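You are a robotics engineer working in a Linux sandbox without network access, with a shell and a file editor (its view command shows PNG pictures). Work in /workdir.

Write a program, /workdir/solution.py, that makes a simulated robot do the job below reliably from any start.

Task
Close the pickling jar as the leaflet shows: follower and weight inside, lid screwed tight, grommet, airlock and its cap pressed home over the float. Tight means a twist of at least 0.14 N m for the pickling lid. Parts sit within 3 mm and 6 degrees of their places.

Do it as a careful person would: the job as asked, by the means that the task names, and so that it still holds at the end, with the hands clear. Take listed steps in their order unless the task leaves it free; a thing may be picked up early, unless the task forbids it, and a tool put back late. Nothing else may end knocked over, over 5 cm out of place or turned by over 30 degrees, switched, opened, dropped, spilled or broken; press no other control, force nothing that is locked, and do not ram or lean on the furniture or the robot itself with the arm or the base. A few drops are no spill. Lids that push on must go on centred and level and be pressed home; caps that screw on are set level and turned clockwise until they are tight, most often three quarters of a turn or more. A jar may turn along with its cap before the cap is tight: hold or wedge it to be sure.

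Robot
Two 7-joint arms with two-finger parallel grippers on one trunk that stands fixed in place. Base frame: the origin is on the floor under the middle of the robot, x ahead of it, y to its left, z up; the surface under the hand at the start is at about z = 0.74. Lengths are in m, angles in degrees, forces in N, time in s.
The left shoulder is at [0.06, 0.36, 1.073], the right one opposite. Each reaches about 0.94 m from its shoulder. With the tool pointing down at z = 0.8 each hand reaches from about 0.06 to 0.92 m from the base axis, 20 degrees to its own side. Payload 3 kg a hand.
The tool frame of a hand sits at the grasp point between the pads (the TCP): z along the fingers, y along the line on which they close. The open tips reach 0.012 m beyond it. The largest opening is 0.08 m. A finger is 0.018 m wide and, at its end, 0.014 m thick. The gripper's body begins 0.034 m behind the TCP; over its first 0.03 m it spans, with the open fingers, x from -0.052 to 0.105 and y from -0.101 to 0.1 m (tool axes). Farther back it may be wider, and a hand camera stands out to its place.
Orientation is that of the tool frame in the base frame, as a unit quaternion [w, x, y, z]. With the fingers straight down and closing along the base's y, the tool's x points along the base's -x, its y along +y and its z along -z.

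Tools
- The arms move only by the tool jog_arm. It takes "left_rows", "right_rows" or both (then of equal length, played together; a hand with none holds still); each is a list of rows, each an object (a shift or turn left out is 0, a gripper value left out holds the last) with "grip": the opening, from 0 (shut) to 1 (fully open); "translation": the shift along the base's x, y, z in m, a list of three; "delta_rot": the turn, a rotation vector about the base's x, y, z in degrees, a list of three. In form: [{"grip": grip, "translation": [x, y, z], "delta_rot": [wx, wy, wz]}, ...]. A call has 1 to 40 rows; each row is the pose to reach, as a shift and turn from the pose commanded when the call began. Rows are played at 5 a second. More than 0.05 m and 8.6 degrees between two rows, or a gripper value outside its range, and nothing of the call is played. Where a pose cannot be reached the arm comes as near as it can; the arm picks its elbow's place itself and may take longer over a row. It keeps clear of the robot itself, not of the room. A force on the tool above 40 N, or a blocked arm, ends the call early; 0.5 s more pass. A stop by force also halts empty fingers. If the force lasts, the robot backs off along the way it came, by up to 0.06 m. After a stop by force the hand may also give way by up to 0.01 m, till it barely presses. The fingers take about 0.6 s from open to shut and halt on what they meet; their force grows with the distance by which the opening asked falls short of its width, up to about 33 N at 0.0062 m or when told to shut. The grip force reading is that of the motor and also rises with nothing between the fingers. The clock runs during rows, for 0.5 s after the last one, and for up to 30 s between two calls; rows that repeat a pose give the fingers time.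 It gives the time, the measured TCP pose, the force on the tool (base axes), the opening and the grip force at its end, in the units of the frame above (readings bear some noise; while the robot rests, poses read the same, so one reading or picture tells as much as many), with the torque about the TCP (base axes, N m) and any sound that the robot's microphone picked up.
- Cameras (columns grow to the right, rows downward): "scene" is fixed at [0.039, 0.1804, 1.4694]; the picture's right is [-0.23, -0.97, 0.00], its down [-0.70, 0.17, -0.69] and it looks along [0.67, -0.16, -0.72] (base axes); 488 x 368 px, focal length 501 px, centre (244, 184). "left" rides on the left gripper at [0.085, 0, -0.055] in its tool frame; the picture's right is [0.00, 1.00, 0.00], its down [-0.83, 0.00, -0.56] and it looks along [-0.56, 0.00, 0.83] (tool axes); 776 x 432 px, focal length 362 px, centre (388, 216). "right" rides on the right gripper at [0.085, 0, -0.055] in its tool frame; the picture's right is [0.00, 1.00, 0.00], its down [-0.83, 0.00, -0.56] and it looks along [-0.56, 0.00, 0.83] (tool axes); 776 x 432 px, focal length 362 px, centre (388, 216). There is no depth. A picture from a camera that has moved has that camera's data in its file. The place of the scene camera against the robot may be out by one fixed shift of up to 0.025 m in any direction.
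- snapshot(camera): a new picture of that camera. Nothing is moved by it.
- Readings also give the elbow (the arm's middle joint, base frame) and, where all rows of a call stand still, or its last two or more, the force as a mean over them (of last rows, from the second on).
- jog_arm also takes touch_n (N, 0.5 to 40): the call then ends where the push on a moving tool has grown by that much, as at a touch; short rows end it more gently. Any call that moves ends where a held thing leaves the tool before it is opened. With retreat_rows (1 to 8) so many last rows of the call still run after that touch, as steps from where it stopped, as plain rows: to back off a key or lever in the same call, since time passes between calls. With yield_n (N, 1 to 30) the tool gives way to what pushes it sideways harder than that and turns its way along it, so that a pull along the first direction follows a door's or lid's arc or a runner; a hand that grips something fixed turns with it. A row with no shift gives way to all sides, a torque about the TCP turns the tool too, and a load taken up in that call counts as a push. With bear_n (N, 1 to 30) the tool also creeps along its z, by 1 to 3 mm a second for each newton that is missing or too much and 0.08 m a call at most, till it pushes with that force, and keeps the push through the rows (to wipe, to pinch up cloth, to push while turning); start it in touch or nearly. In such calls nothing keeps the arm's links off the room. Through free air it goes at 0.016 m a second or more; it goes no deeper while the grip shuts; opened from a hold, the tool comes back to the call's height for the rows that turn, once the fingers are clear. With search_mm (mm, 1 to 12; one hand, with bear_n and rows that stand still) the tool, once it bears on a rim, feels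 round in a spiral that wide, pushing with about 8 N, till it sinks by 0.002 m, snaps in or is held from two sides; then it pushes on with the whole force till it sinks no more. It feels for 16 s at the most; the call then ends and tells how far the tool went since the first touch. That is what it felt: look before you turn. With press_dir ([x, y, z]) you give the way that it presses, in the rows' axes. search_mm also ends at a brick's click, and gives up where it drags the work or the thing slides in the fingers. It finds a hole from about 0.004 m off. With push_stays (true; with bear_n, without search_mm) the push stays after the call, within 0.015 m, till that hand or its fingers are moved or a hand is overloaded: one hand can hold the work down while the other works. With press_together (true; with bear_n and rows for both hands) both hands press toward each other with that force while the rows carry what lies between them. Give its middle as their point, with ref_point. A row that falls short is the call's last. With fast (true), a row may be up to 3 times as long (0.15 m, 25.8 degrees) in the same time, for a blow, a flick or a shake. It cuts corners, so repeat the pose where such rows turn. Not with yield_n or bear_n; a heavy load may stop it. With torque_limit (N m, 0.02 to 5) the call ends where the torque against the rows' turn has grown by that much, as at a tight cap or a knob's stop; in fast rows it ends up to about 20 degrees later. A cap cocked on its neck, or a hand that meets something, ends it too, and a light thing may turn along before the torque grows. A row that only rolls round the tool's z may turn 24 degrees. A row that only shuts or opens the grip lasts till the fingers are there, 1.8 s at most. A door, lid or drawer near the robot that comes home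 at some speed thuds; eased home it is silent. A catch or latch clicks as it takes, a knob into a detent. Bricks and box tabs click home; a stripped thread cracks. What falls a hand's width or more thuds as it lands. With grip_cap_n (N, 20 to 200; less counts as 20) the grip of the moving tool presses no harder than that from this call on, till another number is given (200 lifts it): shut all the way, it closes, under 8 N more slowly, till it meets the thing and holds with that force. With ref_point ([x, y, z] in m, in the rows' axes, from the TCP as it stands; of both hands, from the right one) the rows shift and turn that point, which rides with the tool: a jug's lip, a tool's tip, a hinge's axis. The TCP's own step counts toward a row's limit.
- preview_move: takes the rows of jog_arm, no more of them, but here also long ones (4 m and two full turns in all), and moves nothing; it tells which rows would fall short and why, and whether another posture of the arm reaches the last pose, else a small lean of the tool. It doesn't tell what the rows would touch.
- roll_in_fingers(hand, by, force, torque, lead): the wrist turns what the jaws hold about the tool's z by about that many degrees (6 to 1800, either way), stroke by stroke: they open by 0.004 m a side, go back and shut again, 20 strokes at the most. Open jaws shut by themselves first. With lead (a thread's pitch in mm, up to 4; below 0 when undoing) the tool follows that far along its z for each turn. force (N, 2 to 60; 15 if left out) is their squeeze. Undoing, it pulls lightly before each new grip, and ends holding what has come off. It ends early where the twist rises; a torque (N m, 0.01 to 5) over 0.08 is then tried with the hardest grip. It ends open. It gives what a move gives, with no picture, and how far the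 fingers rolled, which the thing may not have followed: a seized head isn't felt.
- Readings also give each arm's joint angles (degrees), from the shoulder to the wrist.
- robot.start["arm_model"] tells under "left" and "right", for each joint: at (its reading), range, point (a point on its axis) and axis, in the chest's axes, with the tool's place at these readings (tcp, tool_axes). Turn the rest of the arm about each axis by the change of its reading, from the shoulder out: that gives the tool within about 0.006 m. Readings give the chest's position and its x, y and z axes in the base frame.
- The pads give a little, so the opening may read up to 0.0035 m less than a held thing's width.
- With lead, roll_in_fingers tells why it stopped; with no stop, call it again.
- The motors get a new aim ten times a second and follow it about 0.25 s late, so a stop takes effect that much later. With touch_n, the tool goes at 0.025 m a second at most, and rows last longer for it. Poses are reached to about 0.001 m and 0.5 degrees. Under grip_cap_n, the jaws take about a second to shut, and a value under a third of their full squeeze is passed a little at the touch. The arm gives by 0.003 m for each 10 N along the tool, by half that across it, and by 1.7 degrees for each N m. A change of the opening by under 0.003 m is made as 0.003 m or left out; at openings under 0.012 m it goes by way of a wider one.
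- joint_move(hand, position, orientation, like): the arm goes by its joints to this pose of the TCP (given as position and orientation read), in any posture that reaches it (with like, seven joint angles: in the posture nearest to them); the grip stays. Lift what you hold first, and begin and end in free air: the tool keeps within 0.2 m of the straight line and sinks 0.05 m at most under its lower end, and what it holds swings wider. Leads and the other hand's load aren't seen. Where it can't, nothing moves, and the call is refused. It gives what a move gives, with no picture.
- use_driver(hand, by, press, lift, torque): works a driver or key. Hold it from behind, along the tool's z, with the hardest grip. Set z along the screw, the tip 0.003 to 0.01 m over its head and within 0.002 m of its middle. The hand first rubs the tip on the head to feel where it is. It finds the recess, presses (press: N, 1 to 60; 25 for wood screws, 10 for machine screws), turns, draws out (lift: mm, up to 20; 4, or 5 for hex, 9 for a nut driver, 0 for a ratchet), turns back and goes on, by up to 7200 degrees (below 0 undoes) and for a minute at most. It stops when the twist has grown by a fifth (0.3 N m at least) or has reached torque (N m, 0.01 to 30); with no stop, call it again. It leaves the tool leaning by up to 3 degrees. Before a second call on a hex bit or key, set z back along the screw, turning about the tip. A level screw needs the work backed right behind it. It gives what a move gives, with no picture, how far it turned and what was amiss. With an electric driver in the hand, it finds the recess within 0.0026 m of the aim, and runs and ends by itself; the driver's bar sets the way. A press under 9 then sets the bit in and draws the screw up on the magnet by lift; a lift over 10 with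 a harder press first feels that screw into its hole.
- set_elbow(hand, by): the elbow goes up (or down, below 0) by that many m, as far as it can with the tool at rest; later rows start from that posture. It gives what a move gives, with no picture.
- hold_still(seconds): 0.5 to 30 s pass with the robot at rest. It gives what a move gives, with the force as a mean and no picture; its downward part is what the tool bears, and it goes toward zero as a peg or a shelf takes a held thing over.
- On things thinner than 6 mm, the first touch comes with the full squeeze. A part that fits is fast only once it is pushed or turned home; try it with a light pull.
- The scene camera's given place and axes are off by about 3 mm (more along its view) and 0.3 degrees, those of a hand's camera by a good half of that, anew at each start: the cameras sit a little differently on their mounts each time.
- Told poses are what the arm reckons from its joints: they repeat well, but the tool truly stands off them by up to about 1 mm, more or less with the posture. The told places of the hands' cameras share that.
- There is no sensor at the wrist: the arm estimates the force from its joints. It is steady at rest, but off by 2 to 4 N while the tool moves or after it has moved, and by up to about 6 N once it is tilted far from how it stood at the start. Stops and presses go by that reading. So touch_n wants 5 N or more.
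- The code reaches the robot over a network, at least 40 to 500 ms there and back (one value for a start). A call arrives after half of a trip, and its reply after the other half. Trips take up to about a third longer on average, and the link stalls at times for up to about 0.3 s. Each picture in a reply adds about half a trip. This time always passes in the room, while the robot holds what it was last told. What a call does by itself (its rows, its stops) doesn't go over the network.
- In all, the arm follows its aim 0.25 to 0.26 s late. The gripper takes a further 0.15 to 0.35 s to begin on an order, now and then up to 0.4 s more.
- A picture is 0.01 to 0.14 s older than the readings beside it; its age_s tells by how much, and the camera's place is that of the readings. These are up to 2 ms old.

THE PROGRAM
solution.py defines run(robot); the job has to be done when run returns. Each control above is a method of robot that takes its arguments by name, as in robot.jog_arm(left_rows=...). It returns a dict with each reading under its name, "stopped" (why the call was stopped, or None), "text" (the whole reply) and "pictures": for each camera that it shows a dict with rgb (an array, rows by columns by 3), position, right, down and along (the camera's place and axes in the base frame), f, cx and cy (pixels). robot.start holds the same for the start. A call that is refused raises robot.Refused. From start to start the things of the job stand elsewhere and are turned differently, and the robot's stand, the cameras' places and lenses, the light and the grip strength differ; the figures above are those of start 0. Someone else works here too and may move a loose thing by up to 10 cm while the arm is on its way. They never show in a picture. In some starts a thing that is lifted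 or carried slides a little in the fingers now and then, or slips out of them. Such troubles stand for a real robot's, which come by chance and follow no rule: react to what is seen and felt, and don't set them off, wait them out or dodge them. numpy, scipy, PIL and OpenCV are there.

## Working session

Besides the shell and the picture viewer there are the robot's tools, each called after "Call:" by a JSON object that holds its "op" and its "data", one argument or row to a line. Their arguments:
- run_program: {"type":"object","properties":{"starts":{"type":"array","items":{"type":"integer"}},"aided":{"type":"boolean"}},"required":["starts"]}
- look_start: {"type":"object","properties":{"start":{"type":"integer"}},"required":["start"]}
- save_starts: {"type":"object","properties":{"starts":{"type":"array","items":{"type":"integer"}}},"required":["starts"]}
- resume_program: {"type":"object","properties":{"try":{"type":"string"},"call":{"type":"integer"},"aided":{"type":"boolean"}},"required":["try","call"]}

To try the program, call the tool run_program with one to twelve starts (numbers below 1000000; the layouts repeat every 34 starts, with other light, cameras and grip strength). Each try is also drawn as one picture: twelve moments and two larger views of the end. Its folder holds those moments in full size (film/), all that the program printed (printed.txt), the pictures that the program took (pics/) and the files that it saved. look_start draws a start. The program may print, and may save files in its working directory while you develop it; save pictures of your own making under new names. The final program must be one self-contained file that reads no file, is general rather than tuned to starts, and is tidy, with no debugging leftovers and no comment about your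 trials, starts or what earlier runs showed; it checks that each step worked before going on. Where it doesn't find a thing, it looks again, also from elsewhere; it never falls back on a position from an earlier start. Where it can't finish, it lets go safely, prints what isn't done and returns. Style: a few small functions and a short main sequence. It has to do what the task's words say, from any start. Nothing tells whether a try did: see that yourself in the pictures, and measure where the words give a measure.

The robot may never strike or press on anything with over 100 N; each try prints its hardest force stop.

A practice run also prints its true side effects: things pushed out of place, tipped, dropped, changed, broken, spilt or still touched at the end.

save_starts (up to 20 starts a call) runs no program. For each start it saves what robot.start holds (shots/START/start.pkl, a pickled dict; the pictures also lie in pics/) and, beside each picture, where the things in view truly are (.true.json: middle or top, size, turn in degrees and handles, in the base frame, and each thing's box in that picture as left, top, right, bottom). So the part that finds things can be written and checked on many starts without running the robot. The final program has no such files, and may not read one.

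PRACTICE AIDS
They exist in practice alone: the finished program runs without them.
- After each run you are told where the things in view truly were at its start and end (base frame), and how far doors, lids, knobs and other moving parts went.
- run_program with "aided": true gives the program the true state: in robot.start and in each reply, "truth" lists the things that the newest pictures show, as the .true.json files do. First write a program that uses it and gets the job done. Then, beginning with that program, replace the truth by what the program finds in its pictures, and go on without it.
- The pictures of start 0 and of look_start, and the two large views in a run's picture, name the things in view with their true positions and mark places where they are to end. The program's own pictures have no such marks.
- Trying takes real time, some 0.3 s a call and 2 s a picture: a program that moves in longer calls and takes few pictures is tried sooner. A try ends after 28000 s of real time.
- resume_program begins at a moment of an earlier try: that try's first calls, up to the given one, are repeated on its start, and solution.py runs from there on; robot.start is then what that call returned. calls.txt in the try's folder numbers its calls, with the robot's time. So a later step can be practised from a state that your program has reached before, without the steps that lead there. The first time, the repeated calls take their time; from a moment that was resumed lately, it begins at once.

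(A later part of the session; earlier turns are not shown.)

View /workdir/v/sheet0.png

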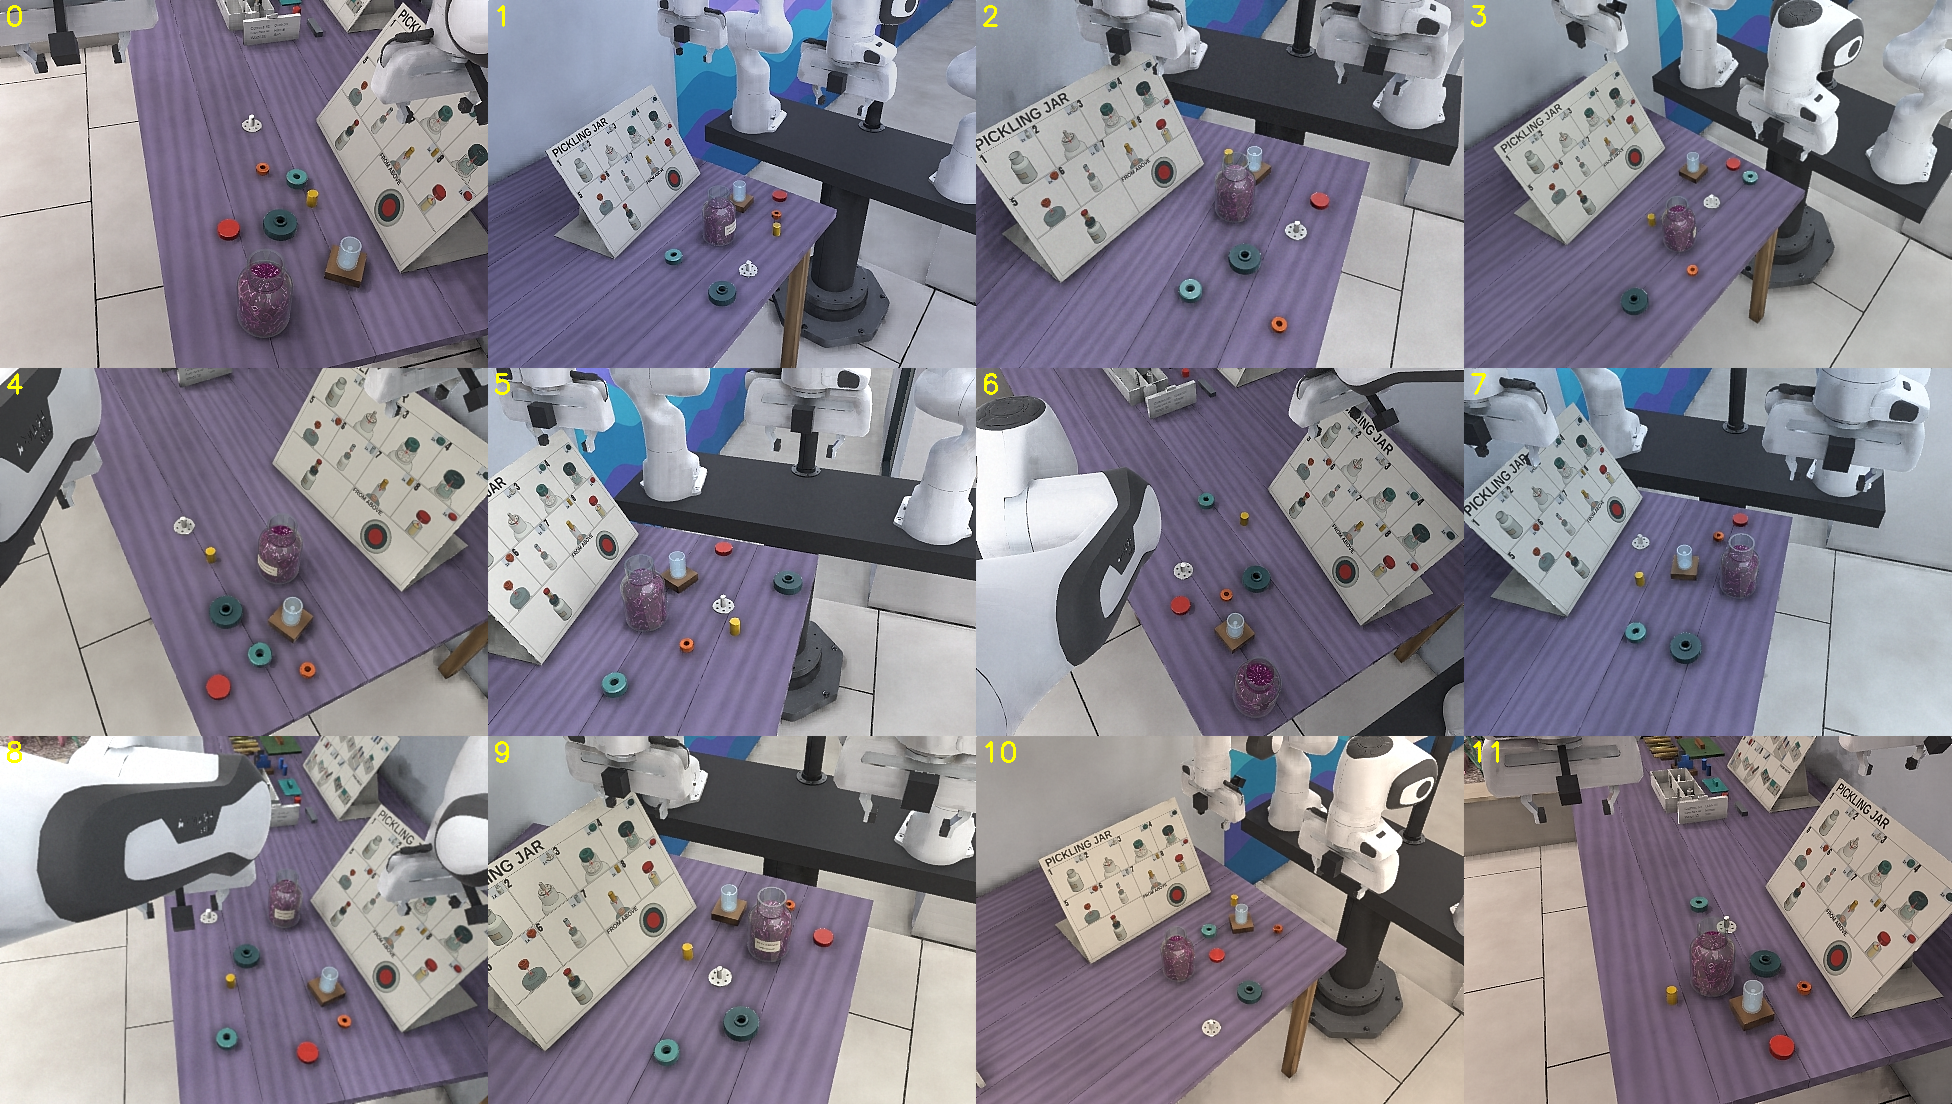

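View /workdir/v/sheet1.png

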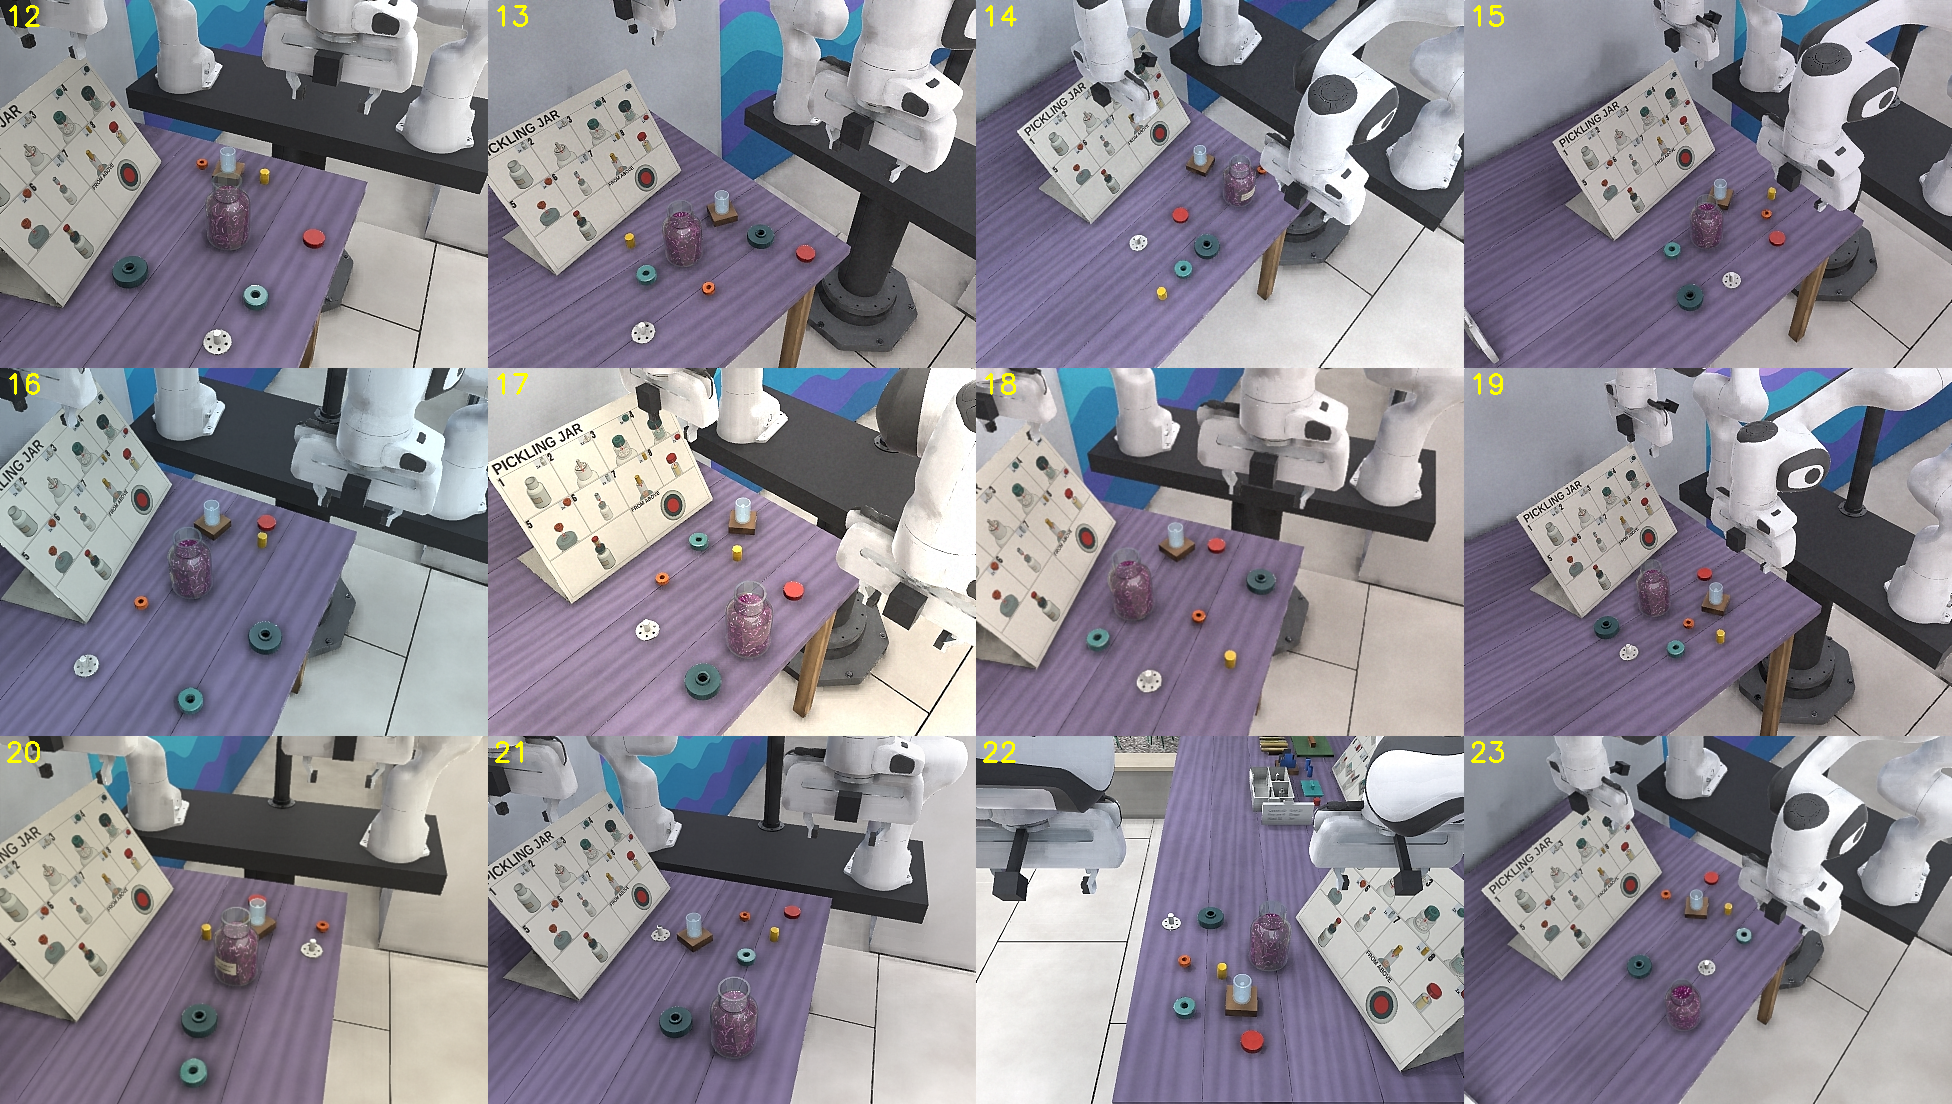

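View /workdir/v/sheet2.png

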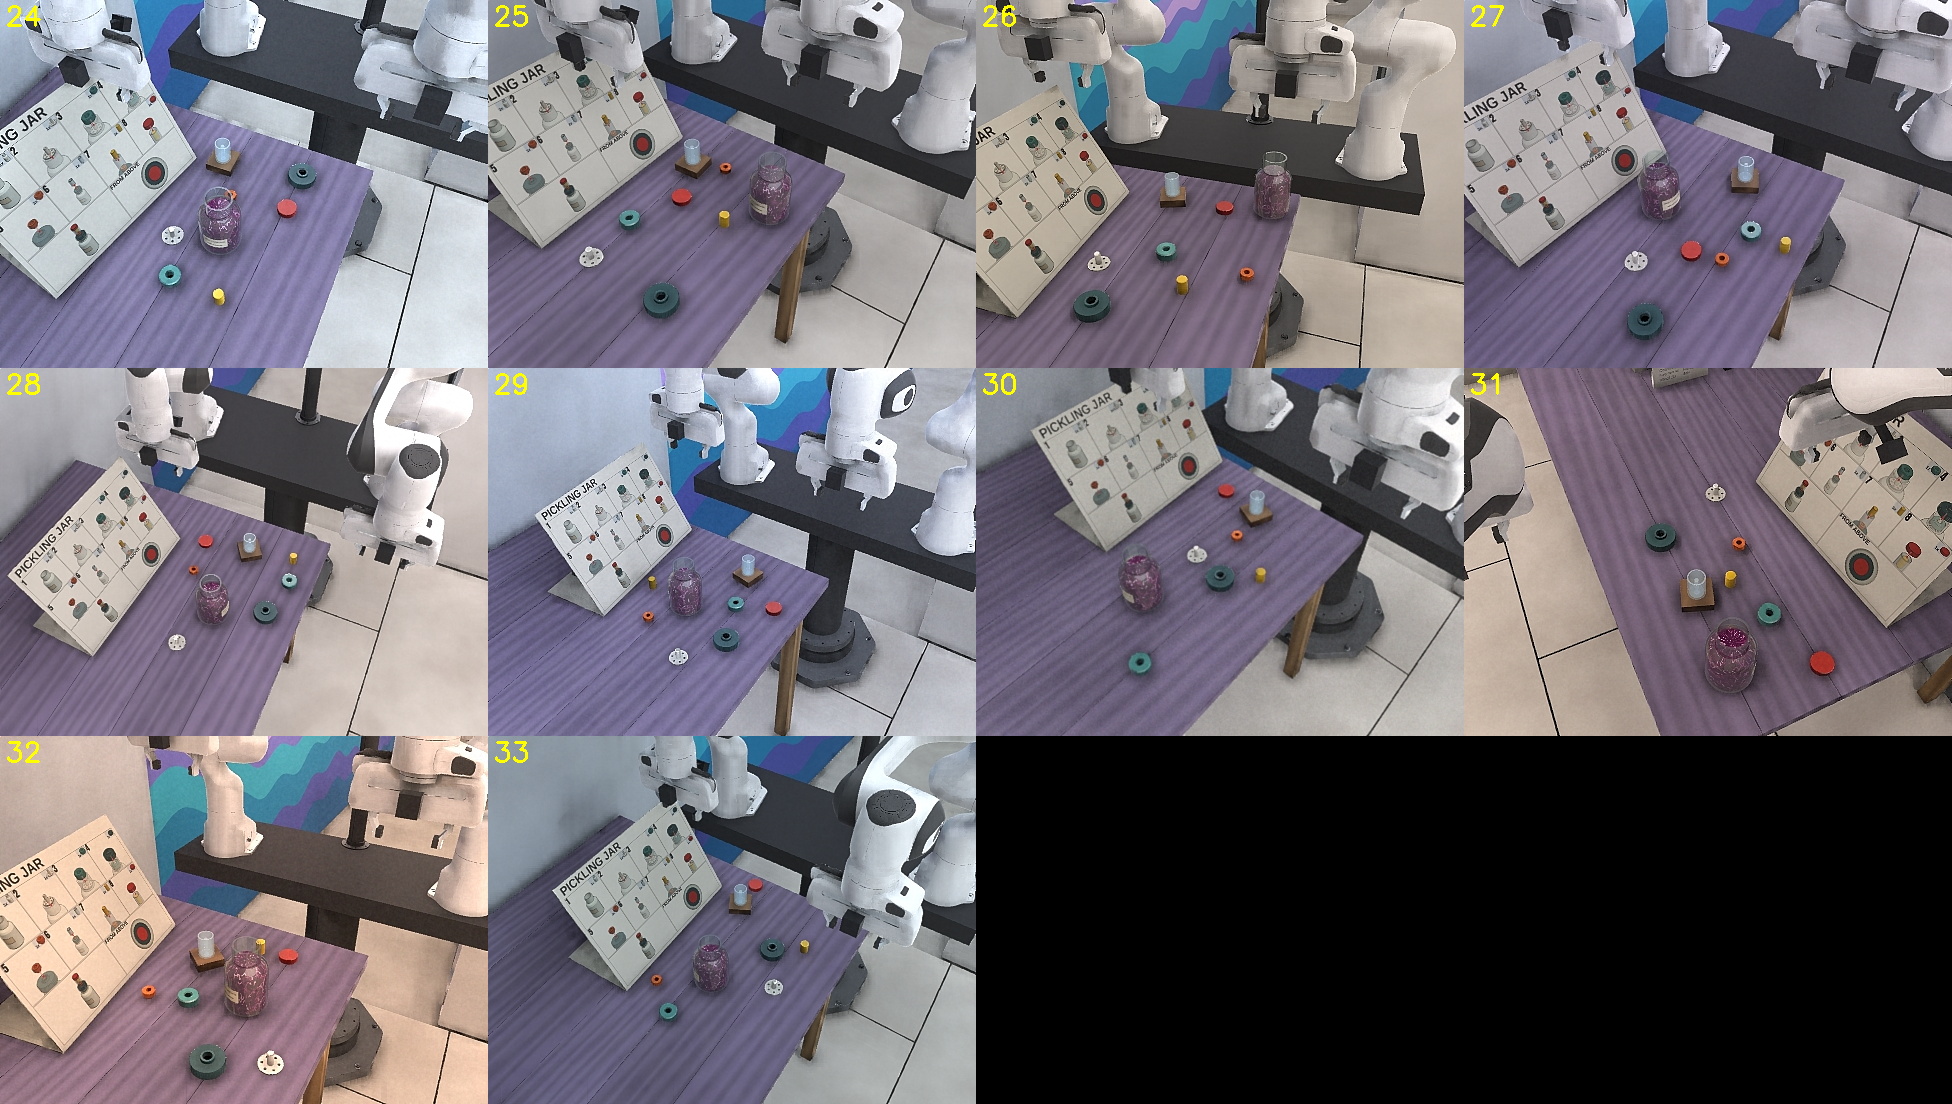

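```bash
cd /workdir; cat > dev/stat.py <<'E'
import pickle, json, numpy as np, itertools
A={}
for s in range(34):
    T={}
    for c in ['scene','left','right']:
        for t in json.load(open(f'shots/{s}/pics/000_{c}.true.json'))['things']:
            T.setdefault(t['name'],t)
    A[s]=T
names=sorted({n for T in A.values() for n in T})
for n in names:
    P=np.array([T[n]['centre']+T[n]['size']+[T[n]['yaw']] for T in A.values() if n in T])
    print(n,len(P),P.min(0),P.max(0))
for s,T in A.items():
    ns=[n for n in T if n not in('pickling jar leaflet','airlock') and n in names[:10]]
    gaps=sorted((round(np.linalg.norm(np.subtract(T[a]['centre'][:2],T[b]['centre'][:2])),3),a,b) for a,b in itertools.combinations(ns,2))
    jg=[g for g in gaps if 'pickling jar' in g]
    L=T['pickling jar leaflet']; y=np.radians(L['yaw']); nrm=np.array([np.sin(y),-np.cos(y)])
    dl=sorted((round(float(np.subtract(T[a]['centre'][:2],L['centre'][:2])@nrm),3),a) for a in ns)
    print(s,T['pickling jar']['centre'][:2],gaps[0],jg[0],L['centre'][:2],L['yaw'],dl[0],[d for d in dl if d[1]=='pickling jar'][0][0])
E
python3 dev/stat.py
```

```text
airlock 34 [ 3.64e-01 -1.83e-01  7.77e-01  3.40e-02  3.40e-02  6.60e-02 -1.78e+02] [6.23e-01 8.10e-02 7.77e-01 3.40e-02 3.40e-02 6.60e-02 1.80e+02]
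airlock cap 34 [ 2.99e-01 -1.96e-01  7.46e-01  4.10e-02  4.10e-02  1.20e-02 -1.65e+02] [6.78e-01 2.18e-01 7.46e-01 4.10e-02 4.10e-02 1.20e-02 1.75e+02]
airlock float 34 [ 3.79e-01 -2.46e-01  7.55e-01  2.00e-02  2.00e-02  3.00e-02 -1.78e+02] [7.83e-01 1.69e-01 7.55e-01 2.00e-02 2.00e-02 3.00e-02 1.57e+02]
drying block 30 [ 3.64e-01 -1.83e-01  7.50e-01  6.00e-02  6.00e-02  2.00e-02 -1.78e+02] [6.23e-01 8.10e-02 7.50e-01 6.00e-02 6.00e-02 2.00e-02 1.80e+02]
pickle follower 34 [ 4.54e-01 -1.97e-01  7.55e-01  4.40e-02  4.40e-02  3.00e-02 -1.74e+02] [8.68e-01 2.37e-01 7.55e-01 4.40e-02 4.40e-02 3.00e-02 1.71e+02]
pickling jar 34 [ 3.19e-01 -2.02e-01  8.10e-01  8.40e-02  8.40e-02  1.40e-01 -1.76e+02] [8.26e-01 1.65e-01 8.10e-01 8.40e-02 8.40e-02 1.40e-01 1.79e+02]
pickling jar leaflet 34 [   0.484   -0.435    0.873    0.42     0.193    0.265 -180.   ] [  0.747  -0.213   0.873   0.42    0.193   0.265 179.   ]
pickling lid 34 [ 3.79e-01 -1.66e-01  7.51e-01  6.20e-02  6.20e-02  2.20e-02 -1.70e+02] [8.46e-01 1.61e-01 7.51e-01 6.20e-02 6.20e-02 2.20e-02 1.70e+02]
pickling weight 34 [ 3.61e-01 -1.85e-01  7.49e-01  4.20e-02  4.00e-02  1.80e-02 -1.76e+02] [8.65e-01 1.90e-01 7.49e-01 4.20e-02 4.00e-02 1.80e-02 1.71e+02]
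rubber grommet 34 [ 3.51e-01 -1.78e-01  7.49e-01  2.60e-02  2.60e-02  1.80e-02 -1.72e+02] [7.99e-01 2.23e-01 7.49e-01 2.60e-02 2.60e-02 1.80e-02 1.72e+02]
0 [0.406, 0.051] (np.float64(0.063), 'pickling weight', 'airlock float') (np.float64(0.166), 'pickling jar', 'drying block') [0.636, -0.288] -179.0 (0.184, 'drying block') 0.343
1 [0.626, -0.103] (np.float64(0.064), 'airlock float', 'rubber grommet') (np.float64(0.141), 'pickling jar', 'pickling weight') [0.645, -0.384] -173.0 (0.224, 'pickling weight') 0.281
2 [0.567, 0.052] (np.float64(0.073), 'airlock float', 'drying block') (np.float64(0.121), 'pickling jar', 'drying block') [0.639, -0.216] 164.0 (0.131, 'airlock float') 0.238
3 [0.641, 0.03] (np.float64(0.073), 'pickling weight', 'airlock cap') (np.float64(0.091), 'pickling jar', 'airlock float') [0.627, -0.297] -175.0 (0.225, 'drying block') 0.325
4 [0.624, -0.118] (np.float64(0.086), 'pickling weight', 'rubber grommet') (np.float64(0.124), 'pickling jar', 'drying block') [0.688, -0.369] -172.0 (0.257, 'pickling jar') 0.257
5 [0.555, -0.202] (np.float64(0.073), 'pickle follower', 'airlock float') (np.float64(0.12), 'pickling jar', 'rubber grommet') [0.513, -0.435] -178.0 (0.231, 'pickling jar') 0.231
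6 [0.319, -0.02] (np.float64(0.08), 'pickling lid', 'rubber grommet') (np.float64(0.131), 'pickling jar', 'drying block') [0.519, -0.413] 173.0 (0.199, 'airlock float') 0.366
7 [0.52, 0.155] (np.float64(0.091), 'rubber grommet', 'airlock cap') (np.float64(0.153), 'pickling jar', 'rubber grommet') [0.492, -0.271] 179.0 (0.16, 'pickle follower') 0.426
8 [0.826, -0.104] (np.float64(0.085), 'airlock float', 'pickling lid') (np.float64(0.169), 'pickling jar', 'pickling lid') [0.678, -0.318] -171.0 (0.188, 'pickling jar') 0.188
9 [0.51, 0.068] (np.float64(0.083), 'pickle follower', 'airlock float') (np.float64(0.115), 'pickling jar', 'airlock cap') [0.634, -0.257] 165.0 (0.163, 'drying block') 0.282
10 [0.78, -0.111] (np.float64(0.089), 'airlock float', 'drying block') (np.float64(0.109), 'pickling jar', 'airlock cap') [0.725, -0.374] 178.0 (0.179, 'airlock float') 0.265
11 [0.543, 0.04] (np.float64(0.088), 'airlock cap', 'drying block') (np.float64(0.089), 'pickling jar', 'airlock float') [0.593, -0.27] 179.0 (0.151, 'rubber grommet') 0.309
12 [0.576, 0.038] (np.float64(0.068), 'rubber grommet', 'drying block') (np.float64(0.161), 'pickling jar', 'pickling weight') [0.649, -0.271] -171.0 (0.173, 'pickling lid') 0.317
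13 [0.691, -0.145] (np.float64(0.1), 'pickling jar', 'pickling weight') (np.float64(0.1), 'pickling jar', 'pickling weight') [0.747, -0.421] -167.0 (0.166, 'airlock float') 0.282
14 [0.449, 0.049] (np.float64(0.078), 'pickling weight', 'airlock float') (np.float64(0.098), 'pickling jar', 'rubber grommet') [0.57, -0.291] -174.0 (0.211, 'drying block') 0.351
15 [0.644, 0.006] (np.float64(0.073), 'airlock float', 'rubber grommet') (np.float64(0.1), 'pickling jar', 'pickling weight') [0.635, -0.272] -171.0 (0.224, 'drying block') 0.273
16 [0.537, -0.066] (np.float64(0.063), 'airlock float', 'airlock cap') (np.float64(0.112), 'pickling jar', 'rubber grommet') [0.514, -0.325] -172.0 (0.138, 'pickle follower') 0.253
17 [0.594, 0.122] (np.float64(0.095), 'pickling weight', 'airlock float') (np.float64(0.12), 'pickling jar', 'pickling lid') [0.557, -0.294] -179.0 (0.173, 'pickling weight') 0.415
18 [0.643, -0.098] (np.float64(0.091), 'airlock cap', 'drying block') (np.float64(0.108), 'pickling jar', 'pickling weight') [0.643, -0.324] -172.0 (0.185, 'pickling weight') 0.224
19 [0.576, -0.096] (np.float64(0.082), 'pickling weight', 'rubber grommet') (np.float64(0.117), 'pickling jar', 'rubber grommet') [0.563, -0.332] -165.0 (0.173, 'pickling lid') 0.225
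20 [0.628, 0.055] (np.float64(0.072), 'pickle follower', 'rubber grommet') (np.float64(0.122), 'pickling jar', 'airlock float') [0.603, -0.27] 178.0 (0.235, 'airlock float') 0.326
21 [0.704, 0.127] (np.float64(0.097), 'pickling weight', 'airlock float') (np.float64(0.115), 'pickling jar', 'pickling lid') [0.492, -0.284] 178.0 (0.159, 'pickle follower') 0.418
22 [0.723, 0.019] (np.float64(0.082), 'airlock float', 'drying block') (np.float64(0.111), 'pickling jar', 'airlock float') [0.681, -0.213] -162.0 (0.208, 'pickling jar') 0.208
23 [0.715, 0.138] (np.float64(0.086), 'airlock float', 'drying block') (np.float64(0.14), 'pickling jar', 'pickle follower') [0.619, -0.271] -177.0 (0.159, 'rubber grommet') 0.403
24 [0.65, -0.091] (np.float64(0.094), 'pickle follower', 'pickling weight') (np.float64(0.098), 'pickling jar', 'rubber grommet') [0.672, -0.368] 169.0 (0.155, 'drying block') 0.268
25 [0.495, 0.165] (np.float64(0.076), 'rubber grommet', 'drying block') (np.float64(0.098), 'pickling jar', 'airlock float') [0.613, -0.235] 178.0 (0.183, 'drying block') 0.396
26 [0.336, 0.144] (np.float64(0.107), 'pickling weight', 'airlock float') (np.float64(0.11), 'pickling jar', 'airlock cap') [0.58, -0.304] -180.0 (0.16, 'pickle follower') 0.448
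27 [0.572, -0.12] (np.float64(0.064), 'rubber grommet', 'airlock cap') (np.float64(0.14), 'pickling jar', 'airlock cap') [0.616, -0.333] 170.0 (0.202, 'pickling jar') 0.202
28 [0.694, 0.032] (np.float64(0.075), 'pickling weight', 'airlock float') (np.float64(0.126), 'pickling jar', 'pickle follower') [0.716, -0.27] 177.0 (0.171, 'airlock cap') 0.3
29 [0.697, -0.116] (np.float64(0.097), 'pickling weight', 'airlock cap') (np.float64(0.106), 'pickling jar', 'rubber grommet') [0.644, -0.38] -175.0 (0.14, 'airlock float') 0.258
30 [0.713, -0.108] (np.float64(0.087), 'airlock float', 'pickling lid') (np.float64(0.154), 'pickling jar', 'pickle follower') [0.484, -0.368] -178.0 (0.181, 'airlock cap') 0.252
31 [0.468, -0.047] (np.float64(0.071), 'airlock float', 'drying block') (np.float64(0.127), 'pickling jar', 'pickling weight') [0.641, -0.412] -174.0 (0.193, 'pickle follower') 0.381
32 [0.661, 0.029] (np.float64(0.065), 'airlock float', 'airlock cap') (np.float64(0.112), 'pickling jar', 'pickling weight') [0.727, -0.313] -172.0 (0.161, 'rubber grommet') 0.348
33 [0.674, -0.008] (np.float64(0.082), 'airlock float', 'pickling lid') (np.float64(0.133), 'pickling jar', 'rubber grommet') [0.607, -0.258] -179.0 (0.142, 'rubber grommet') 0.249
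```

```bash
cd /workdir; cat > dev/base.py <<'E'
import numpy as np, cv2, pickle
from scipy.spatial.transform import Rotation as Rot

def rot_of(q): return Rot.from_quat([q[1], q[2], q[3], q[0]])
DOWN = rot_of([0, 0, 1, 0])
def pose_R(yaw=0, pitch=0):
    return Rot.from_euler('z', yaw, degrees=True) * Rot.from_euler('y', pitch, degrees=True) * DOWN

class Arm:
    def __init__(s, robot, side):
        s.r, s.side = robot, side
        s.last = robot.start
        s.p = np.array(robot.start[side + '_position']); s.R = rot_of(robot.start[side + '_orientation'])
    def go(s, p=None, R=None, grip=None, step=0.04, **kw):
        p = s.p if p is None else np.array(p, float); R = s.R if R is None else R
        d = p - s.p; w = (R * s.R.inv()).as_rotvec(degrees=True)
        n = int(max(1, np.ceil(np.linalg.norm(d) / step), np.ceil(np.linalg.norm(w) / 8)))
        rows = [dict(translation=list(d * (i + 1) / n), delta_rot=list(w * (i + 1) / n)) for i in range(n)]
        if grip is not None:
            for r in rows: r['grip'] = grip
        o = s.r.jog_arm(**{s.side + '_rows': rows}, **kw)
        s.last = o
        s.p, s.R = p, R
        if o['stopped']:
            s.p = np.array(o[s.side + '_position']); s.R = rot_of(o[s.side + '_orientation'])
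        print(s.side, 'go', np.round(p, 4), '->', o[s.side + '_position'], o[s.side + '_force'], o[s.side + '_width'], o['stopped'], 'clock', o['clock'], list(o.get('pictures', {})))
        return o
    def look(s, target, dist, yaw, pitch):
        R = pose_R(yaw, pitch)
        along = R.apply([-0.56, 0, 0.83]); cam = np.array(target) - along * dist
        return cam - R.apply([0.085, 0, -0.055]), R
def truth(o): return {t['name']: t for t in o['truth']}
E
cat > dev/e1.py <<'E'
def run(robot):
    print(robot.start['truth'])
    print([a for a in dir(robot) if not a.startswith('_')])
    T = truth(robot.start)
    L = Arm(robot, 'left'); Rr = Arm(robot, 'right')
    o = Rr.go([0.35, -0.40, 1.25])
    print(o['text']); print(o.keys())
    c = np.array(T['pickling jar leaflet']['centre'])
    for dx, dz, dist in [(0, 0, 0.33), (0.1, 0.0, 0.22), (-0.1, 0.0, 0.22)]:
        p, R = L.look(c + [dx, 0, dz], dist, -90, -15)
        L.go(p, R)
        o = robot.snapshot(camera='left')
        print(o['text'])
E
cat dev/base.py dev/e1.py > solution.py
```

```text
(no output)
```

Call:
{"op": "run_program", "data": {
  "starts": [0],
  "aided": true
}}

```text
start 0: the program ran to its end; ended at 9 s after 7 calls; force stops 0; side effects: none; picture: runs/004_start0/film.png
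truly, at the start (base frame, m): pickling jar middle [0.406, 0.051, 0.81], turned 76.0 degrees; pickle follower middle [0.862, -0.045, 0.755], turned 150.0 degrees; pickling weight middle [0.674, -0.09, 0.749], turned 67.0 degrees; airlock float middle [0.612, -0.1, 0.755], turned 87.0 degrees; pickling lid middle [0.571, -0.025, 0.751], turned 78.0 degrees; rubber grommet middle [0.714, -0.03, 0.749], turned 114.0 degrees; airlock middle [0.456, -0.107, 0.777], turned 148.0 degrees; airlock cap middle [0.583, 0.069, 0.746], turned -121.0 degrees; pickling jar leaflet middle [0.636, -0.288, 0.873], turned -179.0 degrees; drying block middle [0.456, -0.107, 0.75], turned 148.0 degrees
truly, at the end (base frame, m): pickling jar middle [0.406, 0.051, 0.81], turned 76.0 degrees; pickle follower middle [0.862, -0.045, 0.755], turned 150.0 degrees; pickling weight middle [0.674, -0.09, 0.749], turned 67.0 degrees; airlock float middle [0.612, -0.1, 0.755], turned 87.0 degrees; pickling lid middle [0.571, -0.025, 0.751], turned 78.0 degrees; rubber grommet middle [0.714, -0.03, 0.749], turned 114.0 degrees; airlock middle [0.456, -0.107, 0.777], turned 148.0 degrees; airlock cap middle [0.583, 0.069, 0.746], turned -121.0 degrees; pickling jar leaflet middle [0.636, -0.288, 0.873], turned -179.0 degrees; drying block middle [0.456, -0.107, 0.75], turned 148.0 degrees
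g lid', 'centre': [0.571, -0.025, 0.751], 'size': [0.062, 0.062, 0.022], 'yaw': 78.0, 'tilt': 0, 'foot_top_z': [0.74, 0.762]}, {'name': 'rubber grommet', 'centre': [0.714, -0.03, 0.749], 'size': [0.026, 0.026, 0.018], 'yaw': 114.0, 'tilt': 0, 'foot_top_z': [0.74, 0.758]}, {'name': 'airlock', 'centre': [0.456, -0.107, 0.777], 'size': [0.034, 0.034, 0.066], 'yaw': 148.0, 'tilt': 0, 'foot_top_z': [0.744, 0.81]}, {'name': 'airlock cap', 'centre': [0.583, 0.069, 0.746], 'size': [0.041, 0.041, 0.012], 'yaw': -121.0, 'tilt': 0, 'foot_top_z': [0.74, 0.752]}, {'name': 'pickling jar leaflet', 'centre': [0.636, -0.288, 0.873], 'size': [0.42, 0.193, 0.265], 'yaw': -179.0, 'tilt': 0, 'foot_top_z': [0.74, 1.005]}, {'name': 'drying block', 'centre': [0.456, -0.107, 0.75], 'size': [0.06, 0.06, 0.02], 'yaw': 148.0, 'tilt': 0, 'foot_top_z': [0.74, 0.76]}]
['Refused', 'start']
right go [ 0.35 -0.4   1.25] -> [0.3502, -0.4001, 1.2502] [1.0, 0.5, -0.7] 0.08 None clock 2.4 []
clock: 2.4
left_position: [0.5873, 0.2461, 1.1293]
left_orientation: [0.0, 0.0, 1.0, 0.0]
left_force: [3.0, -0.1, 1.0]
left_wrist_torque: [-0.02, 0.28, 0.05]
left_width: 0.08
left_grasp_force: 0.1
left_joint angles: [5.3, -3.6, 6.7, 114.0, 0.4, 69.6, 11.9]
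left_elbow: [0.1212, 0.345, 1.3929]
right_position: [0.3502, -0.4001, 1.2502]
right_orientation: [0.002, -0.001, 1.0, 0.001]
right_force: [1.0, 0.5, -0.7]
right_wrist_torque: [0.08, 0.04, -0.14]
right_width: 0.08
right_grasp_force: 0.1
right_joint angles: [3.8, -47.3, -7.1, 133.0, -5.1, 93.9, -1.4]
right_elbow: [-0.116, -0.382, 1.3479]
right joints allow a turn about the tool's z of: [210.0, -280.0]
chest position: [0.0001, 0.0, 1.0729]
chest axes: [[1.0, -0.0001, -0.0002], [0.0001, 1.0, 0.0], [0.0002, 0.0, 1.0]]
dict_keys(['stopped', 'text', 'clock', 'left_position', 'left_orientation', 'left_force', 'left_wrist_torque', 'left_width', 'left_grasp_force', 'left_joint angles', 'left_elbow', 'right_position', 'right_orientation', 'right_force', 'right_wrist_torque', 'right_width', 'right_grasp_force', 'right_joint angles', 'right_elbow', "right joints allow a turn about the tool's z of", 'chest position', 'chest axes', 'truth', 'pictures'])
left go [ 0.636  -0.1349  1.0586] -> [0.636, -0.1347, 1.0598] [0.6, 2.0, -0.1] 0.08 None clock 5.4 []
taken
left go [ 0.736  -0.2181  0.9864] -> [0.6879, -0.179, 1.0193] [1.7, 0.3, 0.4] 0.08 None clock 7.0 []
taken
left go [ 0.536  -0.2181  0.9864] -> [0.488, -0.178, 1.0197] [1.9, 0.1, 0.5] 0.08 None clock 9.3 []
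taken
```

```bash
cd /workdir; ls -R runs/004_start0; cat runs/004_start0/calls.txt; cat runs/004_start0/pics/*left.json
```

```text
runs/004_start0:
calls.txt
film
film.png
pics
printed.txt
solution.py

runs/004_start0/film:
00_0s.png
01_0s.png
02_0s.png
03_5s.png
04_5s.png
05_5s.png
06_5s.png
07_5s.png
08_5s.png
09_9s.png
10_9s.png
11_9s.png

runs/004_start0/pics:
000_left.json
000_left.png
000_right.json
000_right.png
000_scene.json
000_scene.png
004_left.json
004_left.png
006_left.json
006_left.png
008_left.json
008_left.png
1 2.4 s jog_arm
2 5.4 s jog_arm
3 5.5 s snapshot
4 7.0 s jog_arm
5 7.1 s snapshot
6 9.3 s jog_arm
7 9.4 s snapshot
{"position": [0.5018, 0.2455, 1.1846], "right": [-0.0005, 1.0, 0.0004], "down": [0.8281, 0.0002, 0.5607], "along": [0.5607, 0.0005, -0.8281], "f": 361.8, "cx": 388.0, "cy": 216.0, "age_s": 0.038}{"position": [0.636, -0.0387, 1.0901], "right": [1.0, -0.0038, -0.0026], "down": [-0.0004, -0.6548, 0.7558], "along": [-0.0046, -0.7558, -0.6548], "f": 361.8, "cx": 388.0, "cy": 216.0, "age_s": 0.02}{"position": [0.6879, -0.0827, 1.0508], "right": [1.0, -0.0008, -0.0027], "down": [0.0015, -0.6538, 0.7567], "along": [-0.0023, -0.7567, -0.6538], "f": 361.8, "cx": 388.0, "cy": 216.0, "age_s": 0.02}{"position": [0.4873, -0.0821, 1.0512], "right": [1.0, 0.0005, -0.0002], "down": [0.0005, -0.6529, 0.7574], "along": [0.0003, -0.7574, -0.6529], "f": 361.8, "cx": 388.0, "cy": 216.0, "age_s": 0.038}
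```

View /workdir/runs/004_start0/film.png

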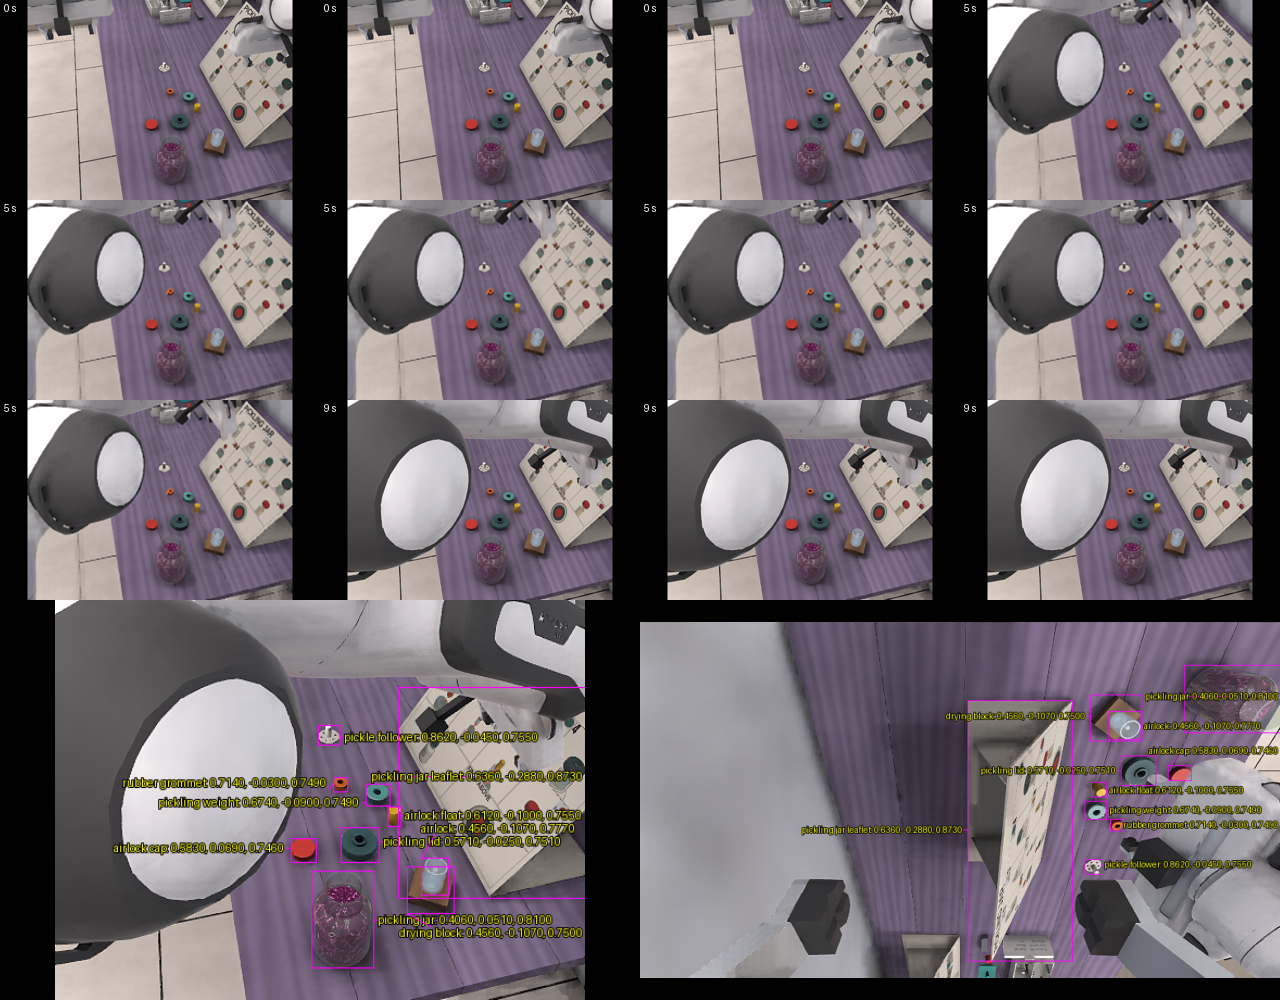

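```bash
cd /workdir; python3 -c "
import cv2
for n in ['004','006','008']:
    im=cv2.imread(f'runs/004_start0/pics/{n}_left.png'); cv2.imwrite(f'v/l{n}.png',cv2.resize(im[::-1,::-1],None,fx=2,fy=2,interpolation=cv2.INTER_CUBIC))
"
```

```text
(no output)
```

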